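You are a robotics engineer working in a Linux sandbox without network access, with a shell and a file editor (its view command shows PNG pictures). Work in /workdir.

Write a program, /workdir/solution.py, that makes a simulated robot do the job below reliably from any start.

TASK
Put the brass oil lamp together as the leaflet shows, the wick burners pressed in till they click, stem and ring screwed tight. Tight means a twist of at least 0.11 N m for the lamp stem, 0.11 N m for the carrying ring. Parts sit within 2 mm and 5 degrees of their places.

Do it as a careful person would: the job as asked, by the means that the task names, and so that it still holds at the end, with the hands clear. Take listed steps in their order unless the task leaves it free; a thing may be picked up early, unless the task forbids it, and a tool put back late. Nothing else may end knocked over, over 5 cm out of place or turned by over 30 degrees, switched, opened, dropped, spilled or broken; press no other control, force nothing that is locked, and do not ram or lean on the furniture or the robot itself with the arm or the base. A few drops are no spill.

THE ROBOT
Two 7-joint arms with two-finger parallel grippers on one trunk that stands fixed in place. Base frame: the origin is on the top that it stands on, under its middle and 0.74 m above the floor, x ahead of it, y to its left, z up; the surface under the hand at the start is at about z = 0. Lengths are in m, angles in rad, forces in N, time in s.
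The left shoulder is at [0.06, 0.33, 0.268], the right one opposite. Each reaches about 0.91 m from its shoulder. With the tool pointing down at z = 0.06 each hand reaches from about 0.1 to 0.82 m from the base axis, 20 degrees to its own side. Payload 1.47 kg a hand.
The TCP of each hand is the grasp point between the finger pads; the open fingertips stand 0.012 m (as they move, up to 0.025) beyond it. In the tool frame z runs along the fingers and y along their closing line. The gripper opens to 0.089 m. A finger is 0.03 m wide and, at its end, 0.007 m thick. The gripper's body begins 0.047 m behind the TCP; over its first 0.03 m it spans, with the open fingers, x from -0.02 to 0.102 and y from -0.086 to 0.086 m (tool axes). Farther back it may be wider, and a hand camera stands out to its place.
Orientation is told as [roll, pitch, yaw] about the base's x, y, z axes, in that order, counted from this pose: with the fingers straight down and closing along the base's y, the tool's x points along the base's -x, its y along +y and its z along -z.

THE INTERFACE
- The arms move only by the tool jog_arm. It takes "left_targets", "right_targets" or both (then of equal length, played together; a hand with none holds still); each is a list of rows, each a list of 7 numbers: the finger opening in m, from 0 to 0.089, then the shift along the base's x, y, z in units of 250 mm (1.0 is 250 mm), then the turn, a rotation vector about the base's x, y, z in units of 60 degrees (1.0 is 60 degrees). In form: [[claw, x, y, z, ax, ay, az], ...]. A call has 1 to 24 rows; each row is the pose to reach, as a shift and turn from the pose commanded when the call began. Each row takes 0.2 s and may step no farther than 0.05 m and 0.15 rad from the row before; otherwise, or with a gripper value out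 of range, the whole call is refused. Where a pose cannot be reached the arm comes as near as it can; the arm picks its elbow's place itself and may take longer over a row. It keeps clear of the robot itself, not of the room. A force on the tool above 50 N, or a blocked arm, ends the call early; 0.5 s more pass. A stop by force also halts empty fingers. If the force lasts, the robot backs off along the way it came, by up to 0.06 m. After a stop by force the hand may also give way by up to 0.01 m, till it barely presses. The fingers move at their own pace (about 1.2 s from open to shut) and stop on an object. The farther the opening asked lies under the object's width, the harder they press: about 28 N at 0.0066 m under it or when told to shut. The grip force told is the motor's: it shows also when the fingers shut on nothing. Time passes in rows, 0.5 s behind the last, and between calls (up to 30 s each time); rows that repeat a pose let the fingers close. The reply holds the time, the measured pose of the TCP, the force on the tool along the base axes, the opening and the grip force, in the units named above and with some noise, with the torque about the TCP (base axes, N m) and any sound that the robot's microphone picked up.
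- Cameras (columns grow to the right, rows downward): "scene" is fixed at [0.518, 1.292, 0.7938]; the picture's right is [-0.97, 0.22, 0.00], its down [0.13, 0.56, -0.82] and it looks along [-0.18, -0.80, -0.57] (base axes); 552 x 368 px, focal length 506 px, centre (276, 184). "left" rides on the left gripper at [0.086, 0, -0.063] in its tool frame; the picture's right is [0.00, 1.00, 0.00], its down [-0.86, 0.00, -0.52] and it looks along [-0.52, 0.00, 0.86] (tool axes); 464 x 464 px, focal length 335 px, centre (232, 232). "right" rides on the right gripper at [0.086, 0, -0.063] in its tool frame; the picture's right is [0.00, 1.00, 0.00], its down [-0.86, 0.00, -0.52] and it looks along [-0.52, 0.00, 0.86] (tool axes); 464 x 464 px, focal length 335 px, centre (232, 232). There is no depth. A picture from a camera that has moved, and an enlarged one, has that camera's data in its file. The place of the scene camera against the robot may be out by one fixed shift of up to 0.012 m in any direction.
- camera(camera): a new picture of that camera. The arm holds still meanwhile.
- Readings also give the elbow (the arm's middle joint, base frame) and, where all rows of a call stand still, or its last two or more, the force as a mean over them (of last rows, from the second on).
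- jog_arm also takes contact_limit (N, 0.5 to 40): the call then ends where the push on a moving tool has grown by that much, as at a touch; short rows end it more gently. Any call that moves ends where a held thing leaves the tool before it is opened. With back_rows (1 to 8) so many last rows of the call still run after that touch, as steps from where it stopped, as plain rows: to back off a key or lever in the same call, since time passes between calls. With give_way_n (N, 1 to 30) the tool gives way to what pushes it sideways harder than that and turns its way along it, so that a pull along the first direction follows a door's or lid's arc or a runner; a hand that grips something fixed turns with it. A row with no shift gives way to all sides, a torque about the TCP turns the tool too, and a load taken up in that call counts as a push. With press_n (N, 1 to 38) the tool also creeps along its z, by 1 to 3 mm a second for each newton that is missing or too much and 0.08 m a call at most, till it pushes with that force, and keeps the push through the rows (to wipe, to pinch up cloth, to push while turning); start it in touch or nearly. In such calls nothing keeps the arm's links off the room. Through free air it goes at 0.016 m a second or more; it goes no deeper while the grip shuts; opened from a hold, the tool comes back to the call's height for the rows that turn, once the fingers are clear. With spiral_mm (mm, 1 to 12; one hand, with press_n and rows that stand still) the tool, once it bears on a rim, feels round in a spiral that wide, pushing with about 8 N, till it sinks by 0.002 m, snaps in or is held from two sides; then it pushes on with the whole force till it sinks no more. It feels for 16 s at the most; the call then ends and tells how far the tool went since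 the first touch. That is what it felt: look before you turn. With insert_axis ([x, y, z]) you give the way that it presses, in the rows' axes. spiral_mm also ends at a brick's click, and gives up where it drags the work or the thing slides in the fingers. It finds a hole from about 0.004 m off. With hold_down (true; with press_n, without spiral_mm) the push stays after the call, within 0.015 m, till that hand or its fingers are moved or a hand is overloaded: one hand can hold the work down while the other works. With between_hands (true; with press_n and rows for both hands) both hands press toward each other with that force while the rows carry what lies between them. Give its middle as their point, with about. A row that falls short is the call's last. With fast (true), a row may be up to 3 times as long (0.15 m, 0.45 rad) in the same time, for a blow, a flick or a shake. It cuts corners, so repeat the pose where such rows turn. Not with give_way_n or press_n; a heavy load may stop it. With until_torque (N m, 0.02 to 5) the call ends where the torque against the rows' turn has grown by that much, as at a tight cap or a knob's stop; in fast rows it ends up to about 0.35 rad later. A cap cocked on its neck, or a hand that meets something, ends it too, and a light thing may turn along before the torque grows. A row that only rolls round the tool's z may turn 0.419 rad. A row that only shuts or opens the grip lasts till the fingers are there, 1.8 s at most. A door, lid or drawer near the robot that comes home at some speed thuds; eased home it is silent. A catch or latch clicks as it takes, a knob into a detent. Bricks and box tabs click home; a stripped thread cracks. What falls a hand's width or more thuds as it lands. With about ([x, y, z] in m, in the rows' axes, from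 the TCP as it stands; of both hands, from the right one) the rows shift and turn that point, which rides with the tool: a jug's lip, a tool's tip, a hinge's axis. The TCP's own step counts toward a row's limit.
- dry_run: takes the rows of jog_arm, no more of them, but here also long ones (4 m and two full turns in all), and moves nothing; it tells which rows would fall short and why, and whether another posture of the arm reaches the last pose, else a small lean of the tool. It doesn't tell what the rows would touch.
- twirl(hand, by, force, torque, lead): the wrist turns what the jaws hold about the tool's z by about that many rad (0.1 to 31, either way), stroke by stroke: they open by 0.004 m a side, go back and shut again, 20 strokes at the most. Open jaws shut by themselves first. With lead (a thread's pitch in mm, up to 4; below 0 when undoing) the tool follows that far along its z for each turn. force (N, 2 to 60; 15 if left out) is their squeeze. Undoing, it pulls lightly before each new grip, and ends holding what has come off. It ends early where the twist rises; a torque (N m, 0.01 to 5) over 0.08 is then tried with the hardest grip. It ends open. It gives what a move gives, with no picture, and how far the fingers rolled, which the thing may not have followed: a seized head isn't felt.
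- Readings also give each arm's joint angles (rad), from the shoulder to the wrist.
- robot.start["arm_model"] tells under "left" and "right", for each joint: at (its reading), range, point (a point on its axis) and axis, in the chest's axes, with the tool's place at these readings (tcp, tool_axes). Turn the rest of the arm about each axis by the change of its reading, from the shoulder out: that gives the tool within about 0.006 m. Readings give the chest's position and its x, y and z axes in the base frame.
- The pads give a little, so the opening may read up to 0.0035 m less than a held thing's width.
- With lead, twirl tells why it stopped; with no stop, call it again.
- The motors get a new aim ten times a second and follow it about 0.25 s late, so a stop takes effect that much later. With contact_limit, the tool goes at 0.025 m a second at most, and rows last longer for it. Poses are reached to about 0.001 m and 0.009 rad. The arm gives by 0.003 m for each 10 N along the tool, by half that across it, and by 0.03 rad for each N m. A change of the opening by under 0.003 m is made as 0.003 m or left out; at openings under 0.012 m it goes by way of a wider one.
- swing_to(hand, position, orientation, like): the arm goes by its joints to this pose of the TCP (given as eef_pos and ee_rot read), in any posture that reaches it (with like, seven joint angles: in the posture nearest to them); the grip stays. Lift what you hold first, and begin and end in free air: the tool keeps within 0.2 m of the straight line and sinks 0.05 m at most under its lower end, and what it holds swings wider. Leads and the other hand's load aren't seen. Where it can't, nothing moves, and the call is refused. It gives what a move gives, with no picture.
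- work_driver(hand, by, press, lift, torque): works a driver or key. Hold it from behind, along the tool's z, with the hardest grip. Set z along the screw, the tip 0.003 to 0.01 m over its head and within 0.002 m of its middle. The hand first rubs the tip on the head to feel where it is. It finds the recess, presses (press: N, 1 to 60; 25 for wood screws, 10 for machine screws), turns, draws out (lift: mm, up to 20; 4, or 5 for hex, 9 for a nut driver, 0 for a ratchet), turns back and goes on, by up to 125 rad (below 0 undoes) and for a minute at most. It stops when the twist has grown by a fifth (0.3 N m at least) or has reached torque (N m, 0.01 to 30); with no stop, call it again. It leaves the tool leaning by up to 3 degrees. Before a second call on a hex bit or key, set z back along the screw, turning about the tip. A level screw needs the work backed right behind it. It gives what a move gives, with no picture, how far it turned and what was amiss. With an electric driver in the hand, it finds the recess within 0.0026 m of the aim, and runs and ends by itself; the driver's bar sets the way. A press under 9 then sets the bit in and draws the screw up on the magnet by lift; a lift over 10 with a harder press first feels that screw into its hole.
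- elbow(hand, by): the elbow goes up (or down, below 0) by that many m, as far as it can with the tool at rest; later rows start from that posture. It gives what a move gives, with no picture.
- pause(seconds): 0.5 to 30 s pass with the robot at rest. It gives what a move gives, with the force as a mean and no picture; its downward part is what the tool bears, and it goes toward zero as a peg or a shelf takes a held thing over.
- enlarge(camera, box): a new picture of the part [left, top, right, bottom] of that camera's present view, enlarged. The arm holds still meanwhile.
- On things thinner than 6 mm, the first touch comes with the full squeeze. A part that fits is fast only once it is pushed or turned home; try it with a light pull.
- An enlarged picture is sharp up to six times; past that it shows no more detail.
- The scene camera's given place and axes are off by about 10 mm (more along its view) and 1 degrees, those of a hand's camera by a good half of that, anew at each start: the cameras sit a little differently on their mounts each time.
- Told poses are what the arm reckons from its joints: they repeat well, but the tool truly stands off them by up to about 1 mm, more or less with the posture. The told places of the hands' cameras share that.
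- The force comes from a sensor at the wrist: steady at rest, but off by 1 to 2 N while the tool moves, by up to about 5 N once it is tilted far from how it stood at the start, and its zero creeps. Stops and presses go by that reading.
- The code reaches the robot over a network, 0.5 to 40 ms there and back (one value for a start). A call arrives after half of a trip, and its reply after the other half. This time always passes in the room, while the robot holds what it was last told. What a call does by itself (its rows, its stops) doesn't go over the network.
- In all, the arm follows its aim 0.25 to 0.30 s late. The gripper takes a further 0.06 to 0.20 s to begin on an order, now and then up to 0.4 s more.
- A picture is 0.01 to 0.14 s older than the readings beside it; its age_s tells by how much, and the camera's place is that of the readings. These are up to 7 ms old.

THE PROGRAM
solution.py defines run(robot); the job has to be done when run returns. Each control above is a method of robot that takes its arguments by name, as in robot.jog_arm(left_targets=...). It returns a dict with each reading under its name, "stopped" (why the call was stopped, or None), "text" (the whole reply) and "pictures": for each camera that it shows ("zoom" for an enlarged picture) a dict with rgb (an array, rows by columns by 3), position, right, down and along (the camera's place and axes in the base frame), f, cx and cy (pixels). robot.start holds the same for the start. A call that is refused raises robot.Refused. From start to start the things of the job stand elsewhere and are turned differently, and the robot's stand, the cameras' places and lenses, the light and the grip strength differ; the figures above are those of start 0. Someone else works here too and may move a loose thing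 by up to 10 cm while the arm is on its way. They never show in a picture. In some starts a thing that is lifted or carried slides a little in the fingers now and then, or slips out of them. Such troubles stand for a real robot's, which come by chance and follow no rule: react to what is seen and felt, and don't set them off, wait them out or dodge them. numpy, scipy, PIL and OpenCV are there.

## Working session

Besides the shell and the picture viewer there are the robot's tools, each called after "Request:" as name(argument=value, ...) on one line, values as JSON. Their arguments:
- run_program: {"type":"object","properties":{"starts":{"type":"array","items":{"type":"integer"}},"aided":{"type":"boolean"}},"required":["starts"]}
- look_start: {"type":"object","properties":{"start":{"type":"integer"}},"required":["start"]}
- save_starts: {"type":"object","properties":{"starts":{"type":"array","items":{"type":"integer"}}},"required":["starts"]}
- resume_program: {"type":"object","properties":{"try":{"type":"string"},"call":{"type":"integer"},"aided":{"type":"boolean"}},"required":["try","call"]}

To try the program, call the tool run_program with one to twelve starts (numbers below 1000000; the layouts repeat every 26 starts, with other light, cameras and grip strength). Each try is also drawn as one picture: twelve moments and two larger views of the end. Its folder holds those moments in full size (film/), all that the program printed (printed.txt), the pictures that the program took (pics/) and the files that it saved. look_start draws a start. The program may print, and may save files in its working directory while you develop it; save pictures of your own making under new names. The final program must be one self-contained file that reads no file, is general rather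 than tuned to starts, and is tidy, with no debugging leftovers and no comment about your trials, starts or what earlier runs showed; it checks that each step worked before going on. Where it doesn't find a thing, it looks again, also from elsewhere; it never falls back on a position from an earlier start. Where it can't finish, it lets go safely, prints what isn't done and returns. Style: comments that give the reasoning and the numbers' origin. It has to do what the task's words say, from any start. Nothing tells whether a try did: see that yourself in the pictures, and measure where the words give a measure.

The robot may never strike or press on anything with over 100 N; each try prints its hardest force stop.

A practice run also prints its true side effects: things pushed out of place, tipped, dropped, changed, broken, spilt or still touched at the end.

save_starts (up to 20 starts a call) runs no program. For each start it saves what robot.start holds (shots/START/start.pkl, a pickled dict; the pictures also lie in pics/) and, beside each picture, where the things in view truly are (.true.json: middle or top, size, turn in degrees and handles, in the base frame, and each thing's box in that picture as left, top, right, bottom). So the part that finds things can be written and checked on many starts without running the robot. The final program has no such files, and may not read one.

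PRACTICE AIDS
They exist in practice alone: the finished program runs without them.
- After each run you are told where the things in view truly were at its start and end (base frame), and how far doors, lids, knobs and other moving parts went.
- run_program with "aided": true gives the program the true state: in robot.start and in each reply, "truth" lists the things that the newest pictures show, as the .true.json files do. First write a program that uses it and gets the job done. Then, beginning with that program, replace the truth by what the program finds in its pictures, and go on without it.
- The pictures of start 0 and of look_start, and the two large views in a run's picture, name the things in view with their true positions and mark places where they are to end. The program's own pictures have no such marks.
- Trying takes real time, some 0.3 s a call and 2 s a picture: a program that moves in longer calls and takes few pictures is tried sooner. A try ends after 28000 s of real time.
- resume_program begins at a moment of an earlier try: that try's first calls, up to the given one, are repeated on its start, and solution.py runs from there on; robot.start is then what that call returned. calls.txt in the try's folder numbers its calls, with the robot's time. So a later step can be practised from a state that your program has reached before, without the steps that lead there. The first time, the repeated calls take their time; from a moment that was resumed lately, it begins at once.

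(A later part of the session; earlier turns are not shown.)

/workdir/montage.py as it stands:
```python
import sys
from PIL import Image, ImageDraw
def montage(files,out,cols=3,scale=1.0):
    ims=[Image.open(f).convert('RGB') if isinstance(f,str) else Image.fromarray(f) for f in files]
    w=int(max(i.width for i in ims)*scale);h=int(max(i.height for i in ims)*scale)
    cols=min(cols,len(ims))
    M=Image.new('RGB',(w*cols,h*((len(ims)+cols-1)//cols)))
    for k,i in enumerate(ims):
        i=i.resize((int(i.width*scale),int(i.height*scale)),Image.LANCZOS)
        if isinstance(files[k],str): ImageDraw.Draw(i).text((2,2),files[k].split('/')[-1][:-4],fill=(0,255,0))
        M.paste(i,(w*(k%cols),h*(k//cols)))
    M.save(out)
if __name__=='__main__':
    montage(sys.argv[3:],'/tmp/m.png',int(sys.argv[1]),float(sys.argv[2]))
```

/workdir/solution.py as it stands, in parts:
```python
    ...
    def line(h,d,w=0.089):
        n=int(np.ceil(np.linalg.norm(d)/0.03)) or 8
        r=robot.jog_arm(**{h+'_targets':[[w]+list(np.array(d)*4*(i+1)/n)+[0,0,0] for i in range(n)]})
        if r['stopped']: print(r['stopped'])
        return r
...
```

View /tmp/m.png

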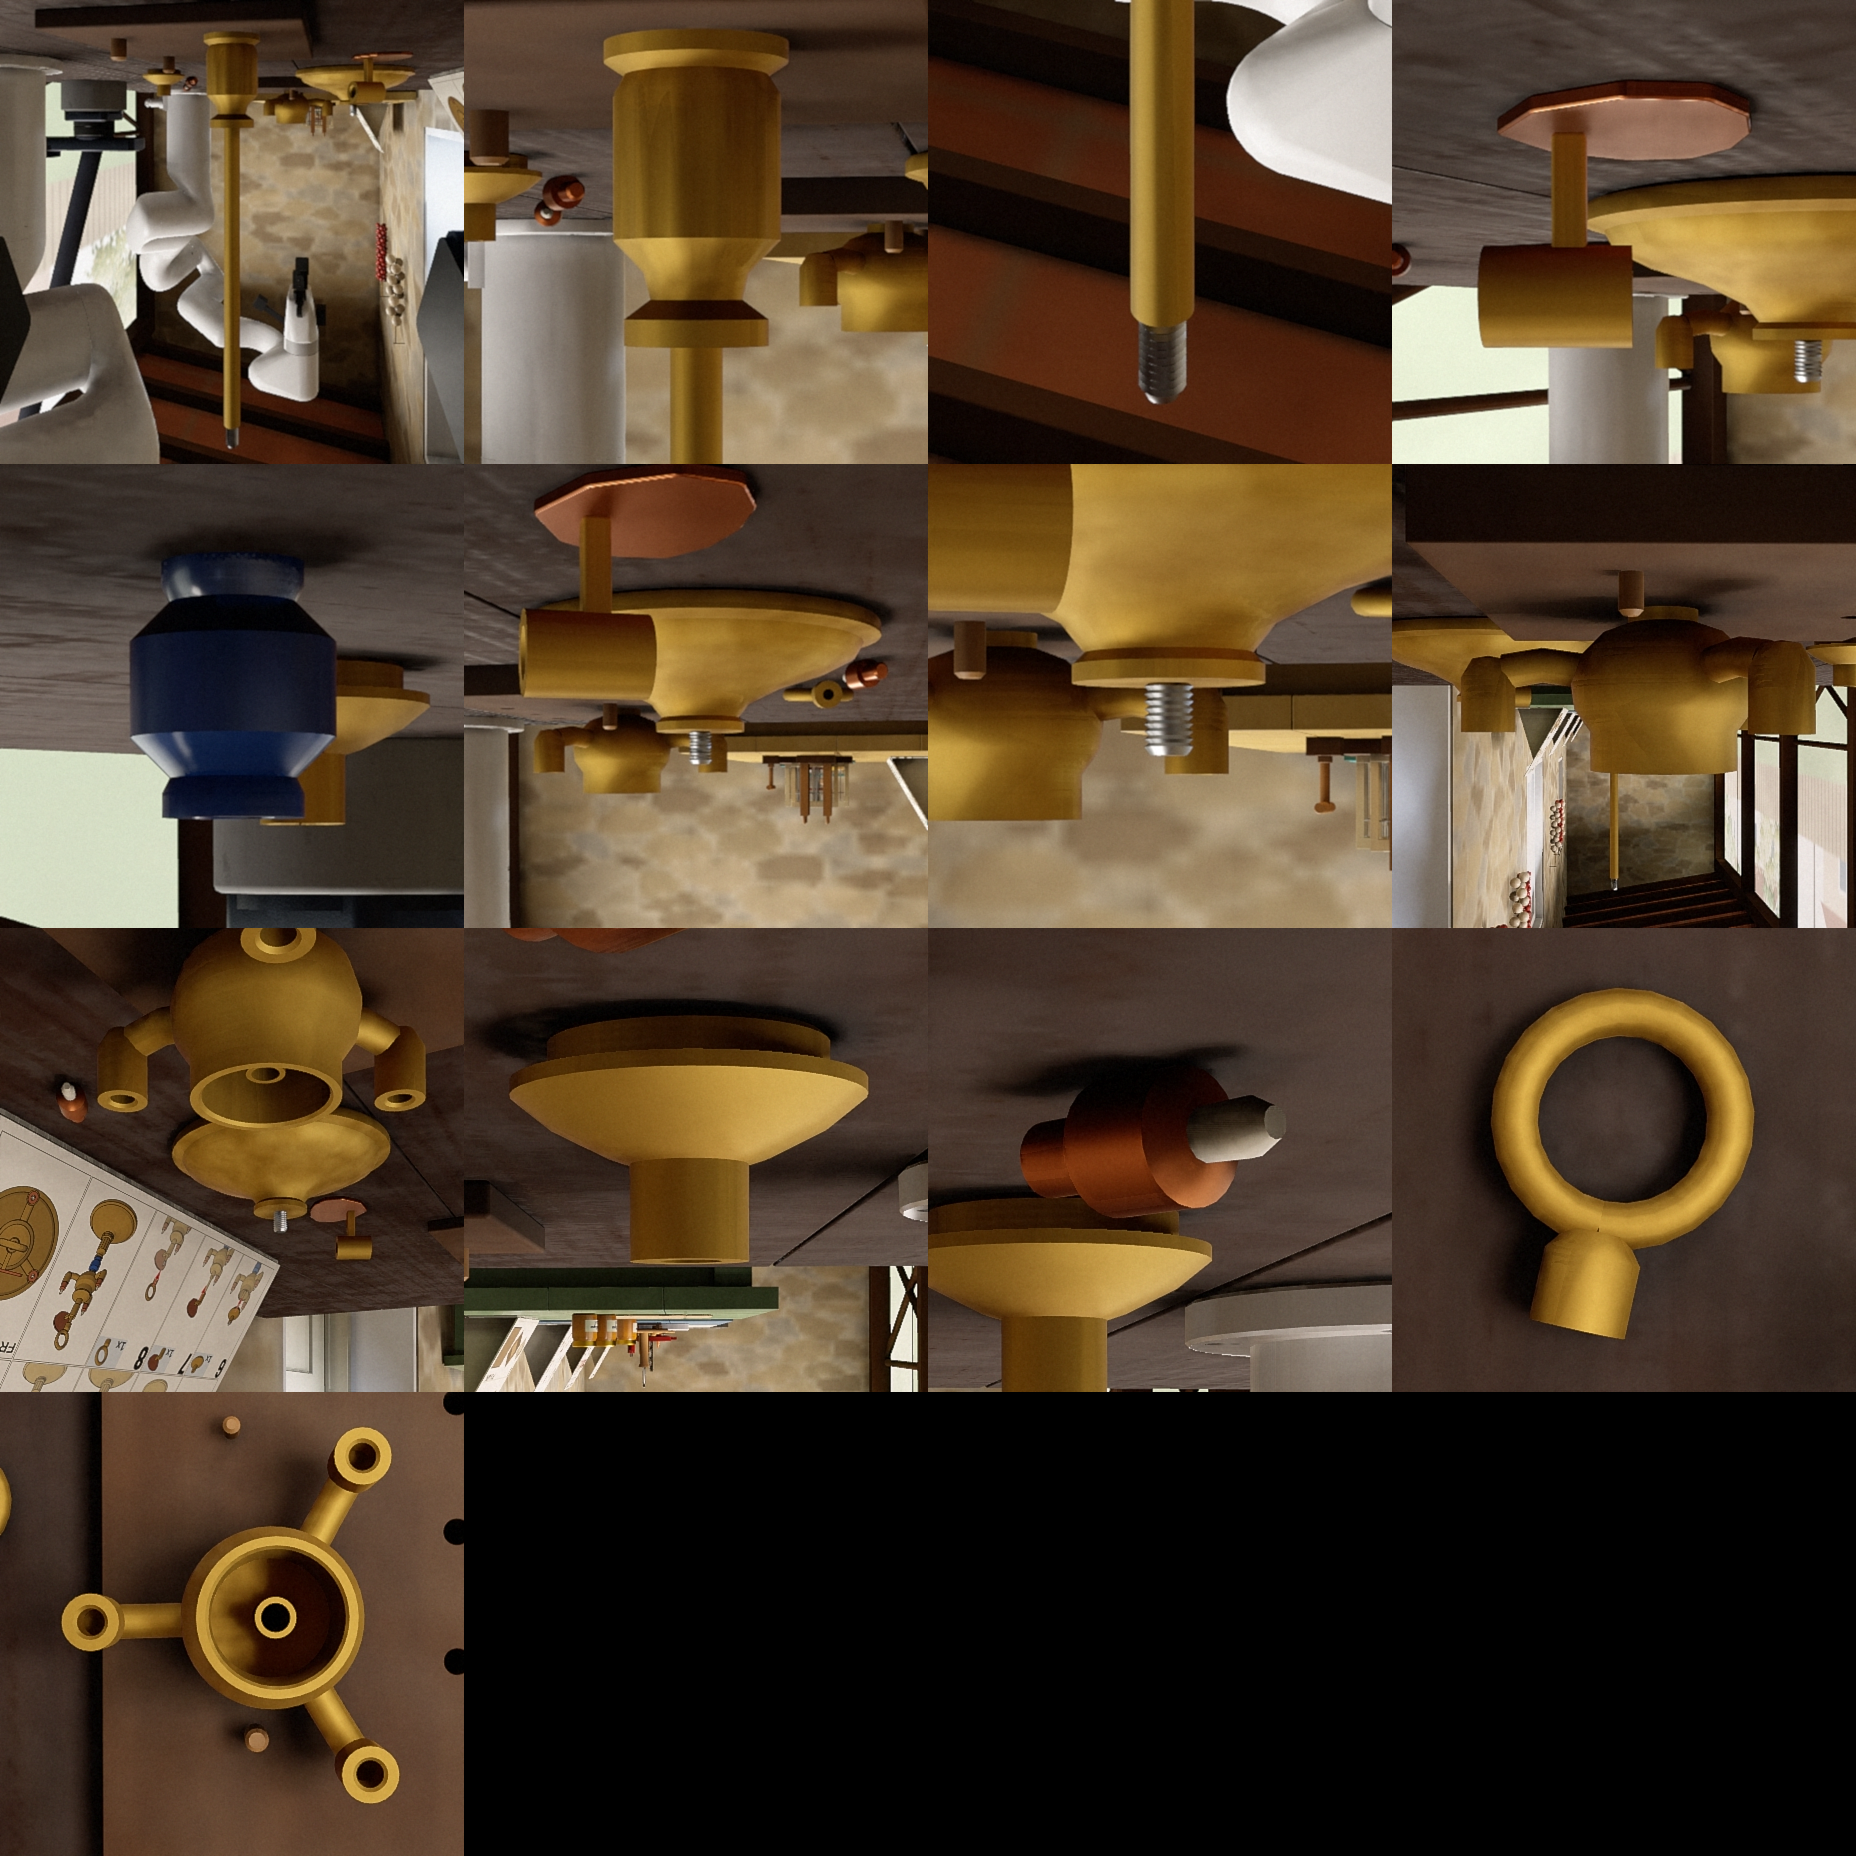

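View /tmp/m2.png

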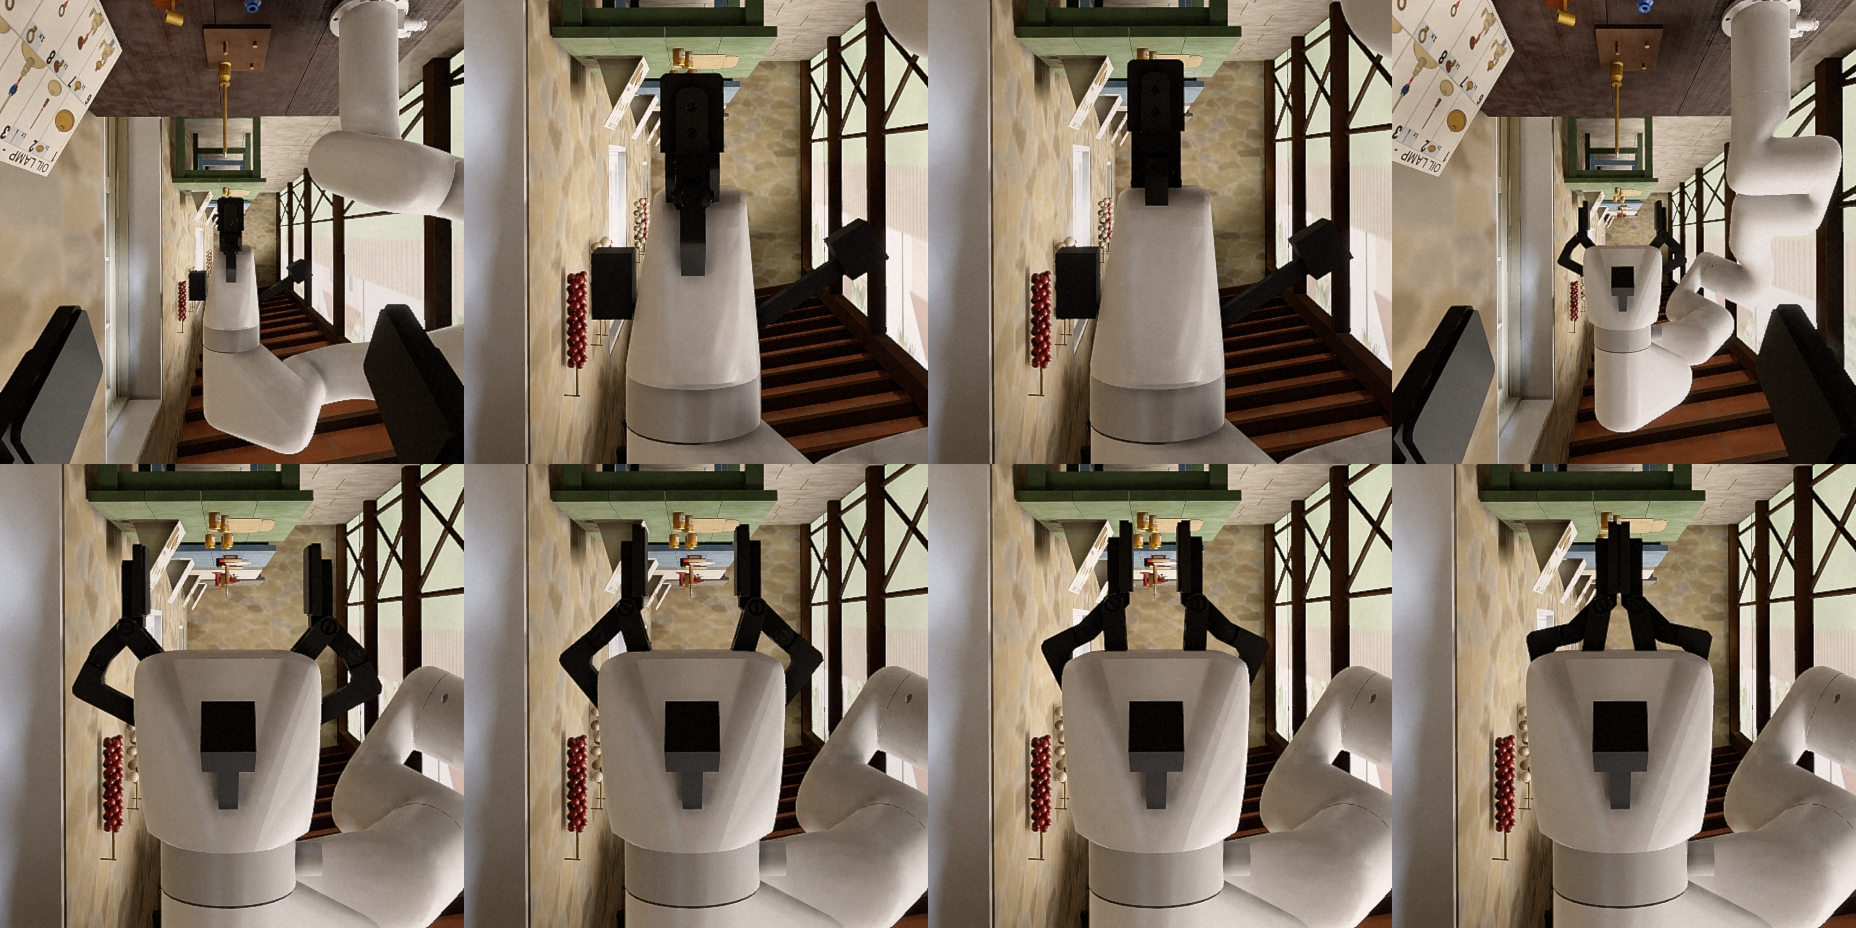

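```bash
mkdir -p /workdir/src /workdir/dev; cd /workdir
cat > dev/arm_overlay.py <<'E'
import pickle,numpy as np,cv2,sys
from scipy.spatial.transform import Rotation as Rot
np.set_printoptions(precision=4,suppress=True)
st=pickle.load(open('shots/0/start.pkl','rb'))
for h in('left','right'):
    m=st['arm_model'][h];P=np.array(m['point']+[m['tcp']]);A=np.array(m['axis']+m['tool_axes'])
    for i in range(7):
        R=Rot.from_rotvec(-A[i]*m['at'][i]).as_matrix()
        P[i+1:]=(P[i+1:]-P[i])@R.T+P[i];A[i+1:]=A[i+1:]@R.T
    print(h,P,A)
# ortho views of the scene pictures
ims=[]
for s in (0,1,2,5,13,16,21,23):
    p=pickle.load(open(f'shots/{s}/start.pkl','rb'))['pictures']['scene']
    xs=np.arange(0.95,-0.25,-0.003);ys=np.arange(0.7,-0.6,-0.003)
    X,Y=np.meshgrid(xs,ys,indexing='ij');d=np.stack([X,Y,0*X],-1)-p['position']
    z=d@p['along'];im=cv2.remap(p['rgb'],(p['cx']+p['f']*(d@p['right'])/z).astype('f4'),(p['cy']+p['f']*(d@p['down'])/z).astype('f4'),cv2.INTER_LINEAR)
    for x in (0,0.6,0.7,0.8): cv2.line(im,(0,int((0.95-x)/0.003)),(500,int((0.95-x)/0.003)),(0,255,0))
    ims.append(im)
sys.path.insert(0,'.')
from montage import montage
montage(ims,'/tmp/m.png',4)
E
python3 dev/arm_overlay.py
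```

```text
left [[ 0.06    0.33    0.    ]
 [ 0.06    0.33    0.    ]
 [ 0.06    0.33    0.2931]
 [ 0.1125  0.33    0.293 ]
 [ 0.035   0.33    0.6355]
 [ 0.035   0.33    0.6355]
 [-0.041   0.33    0.7324]
 [-0.041   0.33    0.8822]] [[ 0.      0.     -1.    ]
 [ 0.      1.      0.    ]
 [-0.     -0.     -1.    ]
 [-0.      1.     -0.    ]
 [ 0.      0.     -1.    ]
 [-0.      1.     -0.    ]
 [-0.      0.     -1.    ]
 [-1.      0.0001  0.    ]
 [-0.0001 -1.     -0.    ]
 [ 0.     -0.      1.    ]]
right [[ 0.06   -0.33    0.    ]
 [ 0.06   -0.33    0.    ]
 [ 0.06   -0.33    0.2931]
 [ 0.1125 -0.33    0.293 ]
 [ 0.035  -0.3301  0.6355]
 [ 0.035  -0.3301  0.6355]
 [-0.0409 -0.33    0.7325]
 [-0.0409 -0.33    0.8823]] [[ 0.      0.      1.    ]
 [-0.0001  1.      0.    ]
 [-0.     -0.      1.    ]
 [-0.0001  1.     -0.    ]
 [-0.0001  0.      1.    ]
 [-0.      0.9999  0.    ]
 [ 0.     -0.      1.    ]
 [-1.     -0.0001  0.    ]
 [ 0.0001 -1.     -0.    ]
 [ 0.     -0.      1.    ]]
```

View /tmp/m.png

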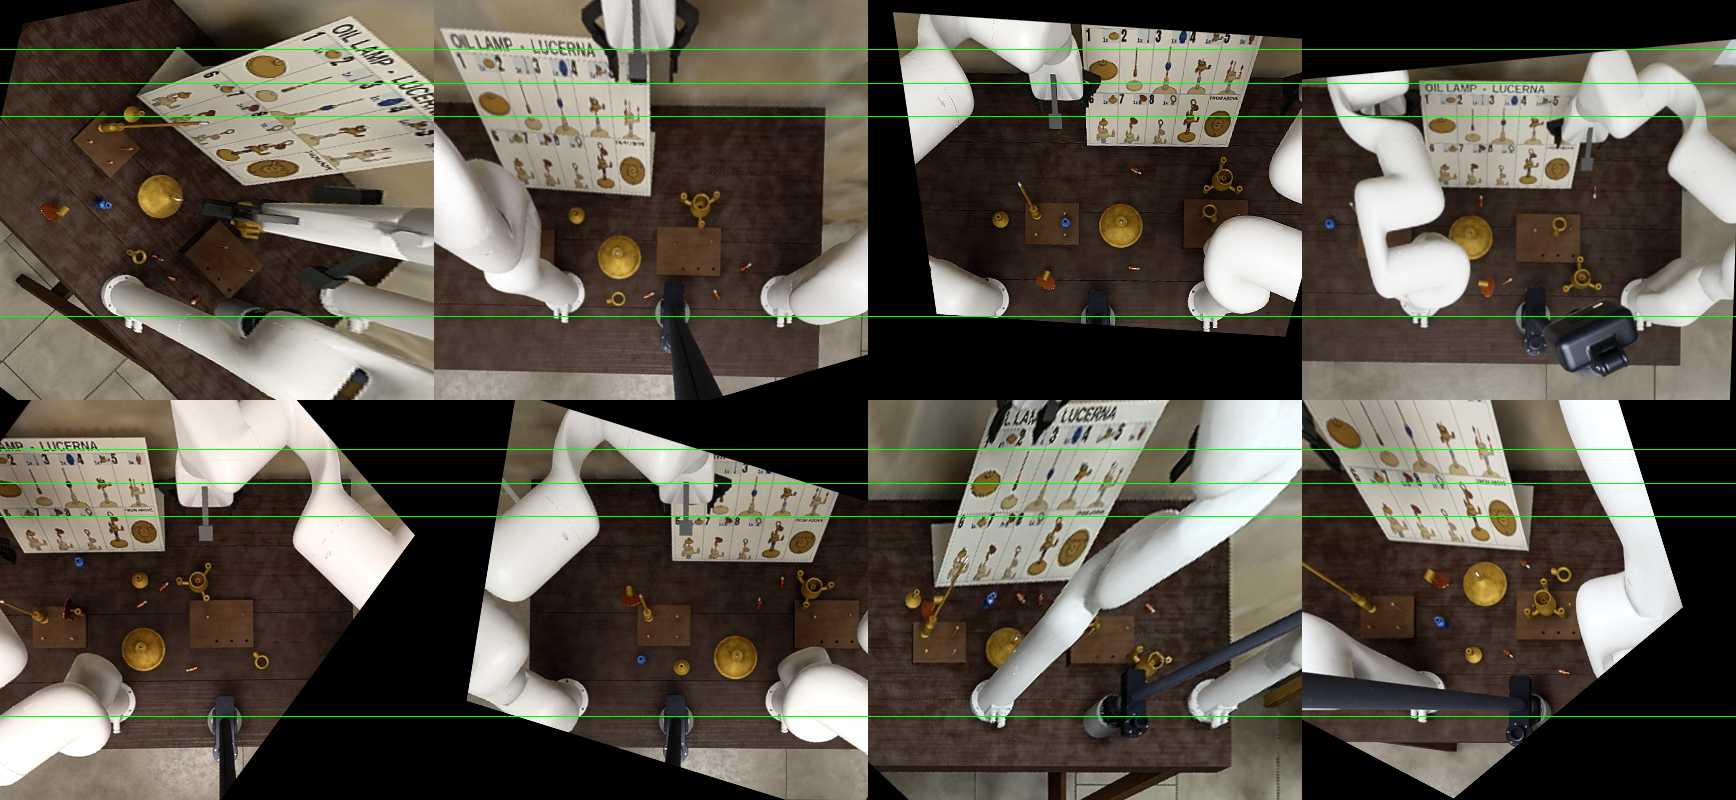

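```bash
cd /workdir; cat > src/10_geometry.py <<'E'
"""Assembles the brass oil lamp in the leaflet's order.

stem (screwed) - bead - font - three burners (pressed) - lid - shield - ring (screwed)

Every part has a solid model.  Its pose is found by fitting the model's outline to
pictures of the hand cameras; grips and arm postures are then searched against a
map of everything seen.  Poses are 4x4 matrices in the base frame, lengths are in m.
"""
import itertools

import cv2
import numpy as np
from scipy import ndimage
from scipy.optimize import least_squares
from scipy.spatial import cKDTree
from scipy.spatial.transform import Rotation

MM = 1e-3
DEG = np.pi / 180
EX, EY, EZ = np.eye(3)
HANDS = ("left", "right")


class Trouble(Exception):
    """A step did not work out; the caller looks again and retries."""


# ---------------------------------------------------------------- geometry

def norm(v):
    return np.linalg.norm(v, axis=-1)


def unit(v):
    return v / np.maximum(norm(v), 1e-12)[..., None]


def rot(vector):
    return Rotation.from_rotvec(vector).as_matrix()


def rotvec(R):
    return Rotation.from_matrix(R).as_rotvec()


def frame(R=np.eye(3), p=(0, 0, 0)):
    T = np.eye(4)
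    T[:3, :3], T[:3, 3] = R, p
    return T


def inv(T):
    return frame(T[:3, :3].T, -T[:3, :3].T @ T[:3, 3])


def apply(T, points):
    return np.asarray(points) @ T[:3, :3].T + T[:3, 3]


def shifted(T, by):
    return frame(T[:3, :3], T[:3, 3] + by)


def turned(T, vector, about):
    R = rot(vector)
    return frame(R, about - R @ about) @ T


def gap(A, B):
    """Distance and angle between two poses."""
    return norm(A[:3, 3] - B[:3, 3]), norm(rotvec(B[:3, :3] @ A[:3, :3].T))


def between(A, B, share):
    turn = rotvec(B[:3, :3] @ A[:3, :3].T)
    return frame(rot(turn * share) @ A[:3, :3], A[:3, 3] + share * (B[:3, 3] - A[:3, 3]))


def least_turn(a, b):
    """Rotation vector that takes the unit vector a to b."""
    axis = np.cross(a, b)
    if norm(axis) < 1e-9:
        axis = np.cross(a, EX if abs(a[0]) < 0.9 else EY)
    return unit(axis) * np.arccos(np.clip(a @ b, -1, 1))


def lean(T):
    """Angle between a pose's z axis and the vertical."""
    return np.arccos(np.clip(T[2, 2], -1, 1))


def heading(v):
    return np.arctan2(v[1], v[0])


def wrap(angle, period=2 * np.pi):
    return (angle + period / 2) % period - period / 2


def level(yaw):
    return np.array([np.cos(yaw), np.sin(yaw), 0.0])


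def tool_axes(yaw, pitch=0.0):
    """Fingers down, the camera looking toward yaw; a pitch above 0 raises the camera."""
    return rot(EZ * yaw) @ rot(EY * pitch) @ np.diag([-1.0, 1.0, -1.0])


def thinned(points, cell):
    """One point for each grid cell."""
    return points[np.unique(np.floor(points / cell).astype(int), axis=0, return_index=True)[1]]


def grid(*axes):
    return np.stack(np.meshgrid(*axes, indexing="ij"), -1).reshape(-1, len(axes))


E
cat > src/30_arm.py <<'E'
# ---------------------------------------------------------------- arm model

def chain(link, a, b, radius, count):
    return [(link, *point, radius) for point in np.linspace(a, b, count)]


# Balls that cover the links as they show in the scene pictures: (joints that move the
# ball, x, y, z from the shoulder with all readings at zero, radius).
ARM_BALLS = np.array(
    chain(0, (0, 0, -0.24), (0, 0, -0.06), 0.062, 4)
    + chain(1, (0, 0, 0), (0, 0.085, 0), 0.064, 2)
    + chain(2, (0, 0.075, 0.06), (0, 0.04, 0.12), 0.06, 2)
    + chain(2, (0, 0, 0.14), (0, 0, 0.2), 0.055, 2)
    + chain(3, (0.03, 0, 0.25), (0.052, 0, 0.293), 0.058, 2)
    + chain(4, (0.052, -0.075, 0.293), (-0.025, -0.06, 0.36), 0.056, 3)
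    + chain(4, (-0.025, 0, 0.39), (-0.025, 0, 0.49), 0.05, 3)
    + chain(5, (-0.025, 0.04, 0.54), (-0.025, 0.07, 0.635), 0.048, 3)
    + chain(6, (-0.025, 0, 0.635), (-0.1, 0, 0.615), 0.05, 3)
    + chain(6, (-0.1, 0, 0.66), (-0.1, 0, 0.71), 0.048, 2))


class Kinematics:
    """One arm's joints as screws, taken from the start's arm model."""

    def __init__(self, model, chest):
        points = np.array(model["point"] + [model["tcp"]]) + chest
        axes = unit(np.array(model["axis"] + model["tool_axes"]))
        for i, reading in enumerate(model["at"]):
            R = rot(-axes[i] * reading)
            points[i + 1:] = (points[i + 1:] - points[i]) @ R.T + points[i]
            axes[i + 1:] = axes[i + 1:] @ R.T
        self.points, self.axes = points, axes
        self.shoulder = points[0]
        self.tool = frame(rot(rotvec(axes[7:].T)), points[7])
        self.low, self.high = np.array(model["range"]).T
        self.cross = [np.cross(np.eye(3), a) for a in axes[:7]]

    def links(self, q):
        """For n postures, the motion of each link from its zero pose: n x 8 x 4 x 4."""
        q = np.atleast_2d(q)
        out = np.tile(np.eye(4), (len(q), 8, 1, 1))
        step = out[:, 0].copy()
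        for i, K in enumerate(self.cross):
            angle = q[:, i, None, None]
            R = np.eye(3) + np.sin(angle) * K + (1 - np.cos(angle)) * (K @ K)
            step[:, :3, :3], step[:, :3, 3] = R, self.points[i] - R @ self.points[i]
            out[:, i + 1] = out[:, i] @ step
        return out

    def tool_pose(self, q):
        return self.links(q)[:, 7] @ self.tool

    def balls(self, q):
        moves = self.links(q)[:, ARM_BALLS[:, 0].astype(int)]
        at_zero = ARM_BALLS[:, 1:4] + self.shoulder
        return np.einsum("nbij,bj->nbi", moves[..., :3, :3], at_zero) + moves[..., :3, 3]


E
cat > dev/arm_overlay.py <<'E'
import pickle,sys
exec(open('src/10_geometry.py').read()+open('src/30_arm.py').read())
ims=[]
for s in (0,3,6,21,7,13):
    st=pickle.load(open(f'shots/{s}/start.pkl','rb'));p=st['pictures']['scene'];im=p['rgb'].copy()
    def circ(X,r,c):
        d=X-p['position'];z=d@p['along']
        if z>0.05: cv2.circle(im,(int(p['cx']+p['f']*(d@p['right'])/z),int(p['cy']+p['f']*(d@p['down'])/z)),int(p['f']*r/z),c)
    for h in HANDS:
        k=Kinematics(st['arm_model'][h],np.array([0,0,0.268]))
        for X,r in zip(k.balls(st[h+'_joint angles'])[0],ARM_BALLS[:,4]): circ(X,r,(255,0,0))
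    for X in np.linspace([-0.03,0,0.1],[-0.12,0,0.7],7): circ(X,0.02,(0,255,0))
    circ(np.array([0,0,0.02]),0.05,(0,255,0))
    ims.append(im)
sys.path.insert(0,'.')
from montage import montage
montage(ims,'/tmp/m.png',3)
E
python3 dev/arm_overlay.py
```

```text
(no output)
```

View /tmp/m.png

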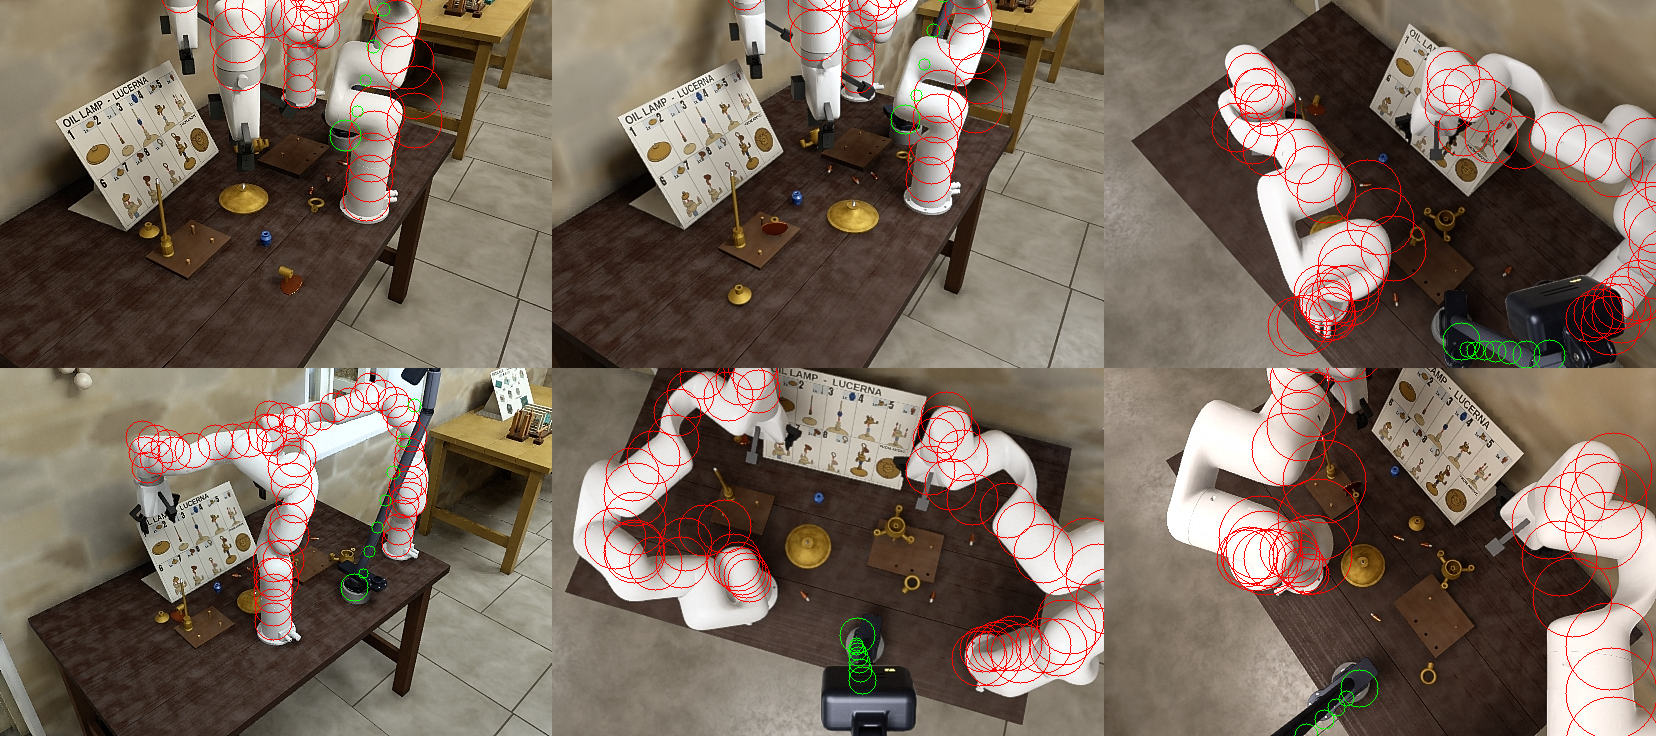

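```bash
cd /workdir; cat > dev/carve.py <<'E'
import pickle,sys
exec(open('src/10_geometry.py').read()+open('src/30_arm.py').read())
xs=np.arange(-0.2,0.16,0.01);ys=np.arange(-0.18,0.18,0.01);zs=np.arange(-0.1,0.8,0.01)
G=grid(xs,ys,zs);sh=(len(xs),len(ys),len(zs))
rng={1:(-.1,.03),2:(.03,.19),3:(.19,.3),4:(.3,.47),5:(.47,.7),6:(.55,.75)}
res={h:{l:[np.zeros(len(G)),np.zeros(len(G))] for l in rng} for h in HANDS}
PG=G+[0,0,0.1];pole=[np.zeros(len(G)),np.zeros(len(G))]
for s in range(26):
    st=pickle.load(open(f'shots/{s}/start.pkl','rb'));p=st['pictures']['scene'];im=p['rgb'].astype(float)
    white=(im.min(2)>0.72*im.max(2))&(im.max(2)>105)
    dark=(im[...,2]>im[...,0]*0.95)&(im.max(2)<105)
    def look(X,m):
        d=X-p['position'];z=d@p['along'];u=np.round(p['cx']+p['f']*(d@p['right'])/z).astype(int);v=np.round(p['cy']+p['f']*(d@p['down'])/z).astype(int)
        ok=(z>0.05)&(u>=0)&(u<552)&(v>=0)&(v<368)
        return ok,ok&m[v.clip(0,367),u.clip(0,551)]
    ok,w=look(PG,dark);pole[0]+=ok;pole[1]+=w
    for h in HANDS:
        k=Kinematics(st['arm_model'][h],np.array([0,0,0.268]));L=k.links(st[h+'_joint angles'])[0]
        for l,(a,b) in rng.items():
            ok,w=look(apply(L[l],G+k.shoulder),white);ok&=(G[:,2]>=a)&(G[:,2]<b)
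            res[h][l][0]+=ok;res[h][l][1]+=w&ok
ims=[]
def show(V):
    for ax,c in((1,xs),(0,ys)):
        im=cv2.resize((V.max(ax).transpose(1,0,2)[::-1]*255).astype('u1'),None,fx=8,fy=8,interpolation=0)
        for t in np.arange(-.2,.21,.05): u=int((t-c[0])*800+4);cv2.line(im,(u,0),(u,999),(255,255,0) if abs(t)<1e-6 else (90,90,0))
        for t in np.arange(0,.8,.1): v=int((zs[-1]-t)*800+4);cv2.line(im,(0,v),(999,v),(90,90,0))
        ims.append(im)
for h in HANDS:
    V=np.zeros(sh+(3,))
    for l in rng: n,w=res[h][l];V[...,l%3]+=(((w/(n+.5))-0.72)*4).clip(0,1).reshape(sh)
    show(V.clip(0,1))
show(np.repeat((((pole[1]/(pole[0]+1))-0.3)*3).clip(0,1).reshape(sh+(1,)),3,3))
sys.path.insert(0,'.')
from montage import montage
montage(ims,'/tmp/m.png',6)
E
python3 dev/carve.py
```

```text
(no output)
```

View /tmp/m.png

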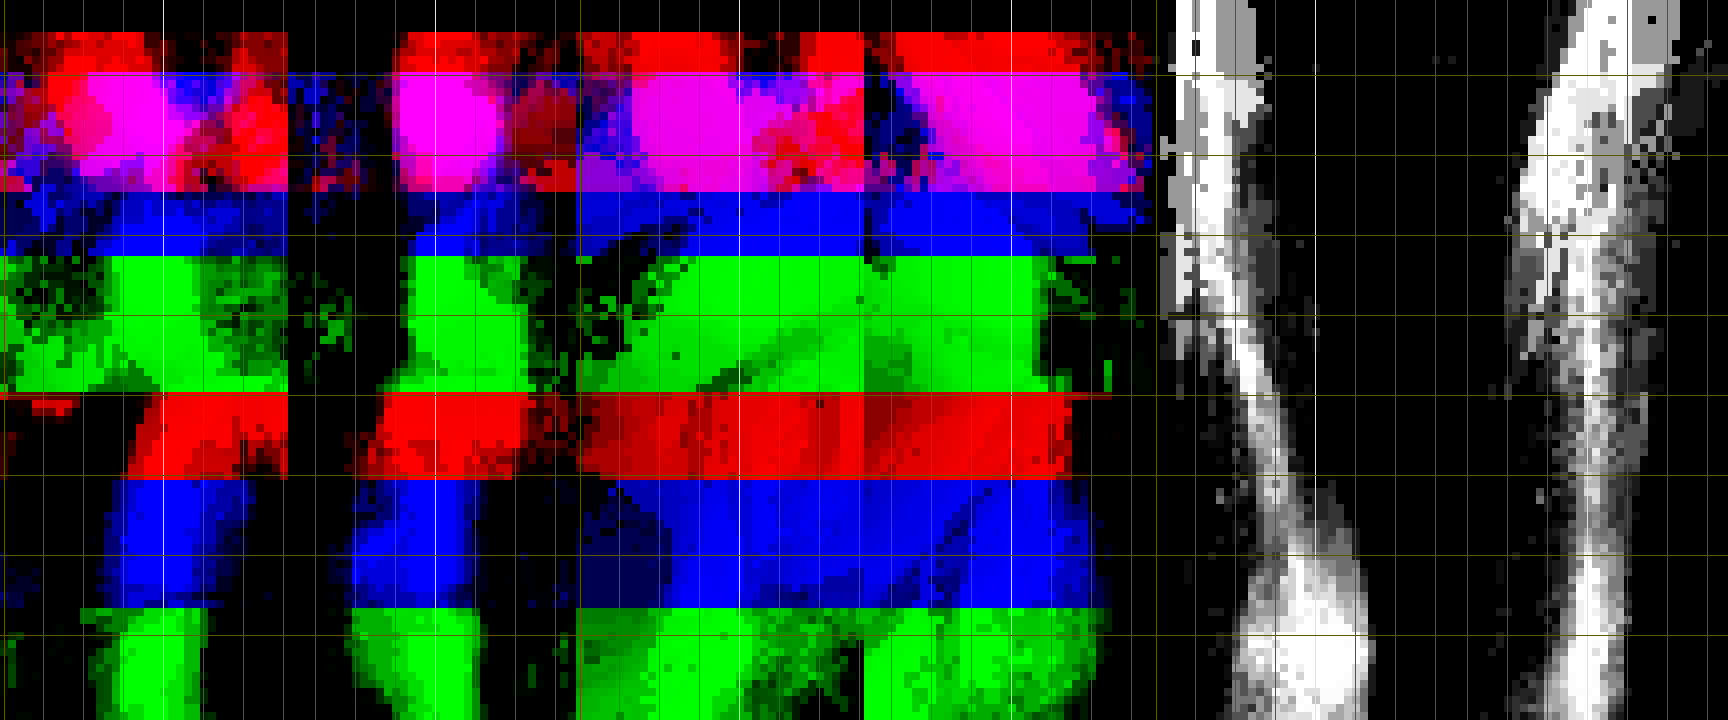

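```bash
cd /workdir; python3 - <<'E'
s=open('src/30_arm.py').read()
a=s.index('ARM_BALLS = ');b=s.index('class Kin')
s=s[:a]+'''ARM_BALLS = np.array(
    chain(0, (0, 0, -0.255), (0, 0, -0.06), 0.06, 5)
    + chain(1, (0, 0, 0), (0, -0.06, 0), 0.062, 2)
    + chain(2, (0, -0.06, 0.06), (0, -0.05, 0.11), 0.058, 2)
    + chain(2, (0, 0, 0.12), (0, 0, 0.19), 0.056, 2)
    + chain(3, (0.025, 0, 0.245), (0.052, 0, 0.293), 0.058, 2)
    + chain(4, (0.052, 0.065, 0.293), (-0.025, 0.06, 0.38), 0.054, 3)
    + chain(4, (-0.025, 0.01, 0.41), (-0.025, 0, 0.47), 0.052, 2)
    + chain(5, (-0.025, 0.025, 0.51), (-0.025, 0.05, 0.635), 0.048, 4)
    + chain(6, (-0.025, 0, 0.635), (-0.1, 0, 0.66), 0.052, 3)
    + chain(6, (-0.101, 0, 0.71), (-0.101, 0, 0.71), 0.046, 1))


'''+s[b:]
s=s.replace("at_zero = ARM_BALLS[:, 1:4] + self.shoulder","at_zero = ARM_BALLS[:, 1:4] * [1, np.sign(self.shoulder[1]), 1] + self.shoulder")
open('src/30_arm.py','w').write(s)
E
sed -i 's/(0,3,6,21,7,13)/(5,10,6,15,7,13)/; s/\[-0.03,0,0.1\],\[-0.12,0,0.7\]/[-0.01,0,0.1],[-0.15,0,0.7]/' dev/arm_overlay.py; python3 dev/arm_overlay.py
```

```text
(no output)
```

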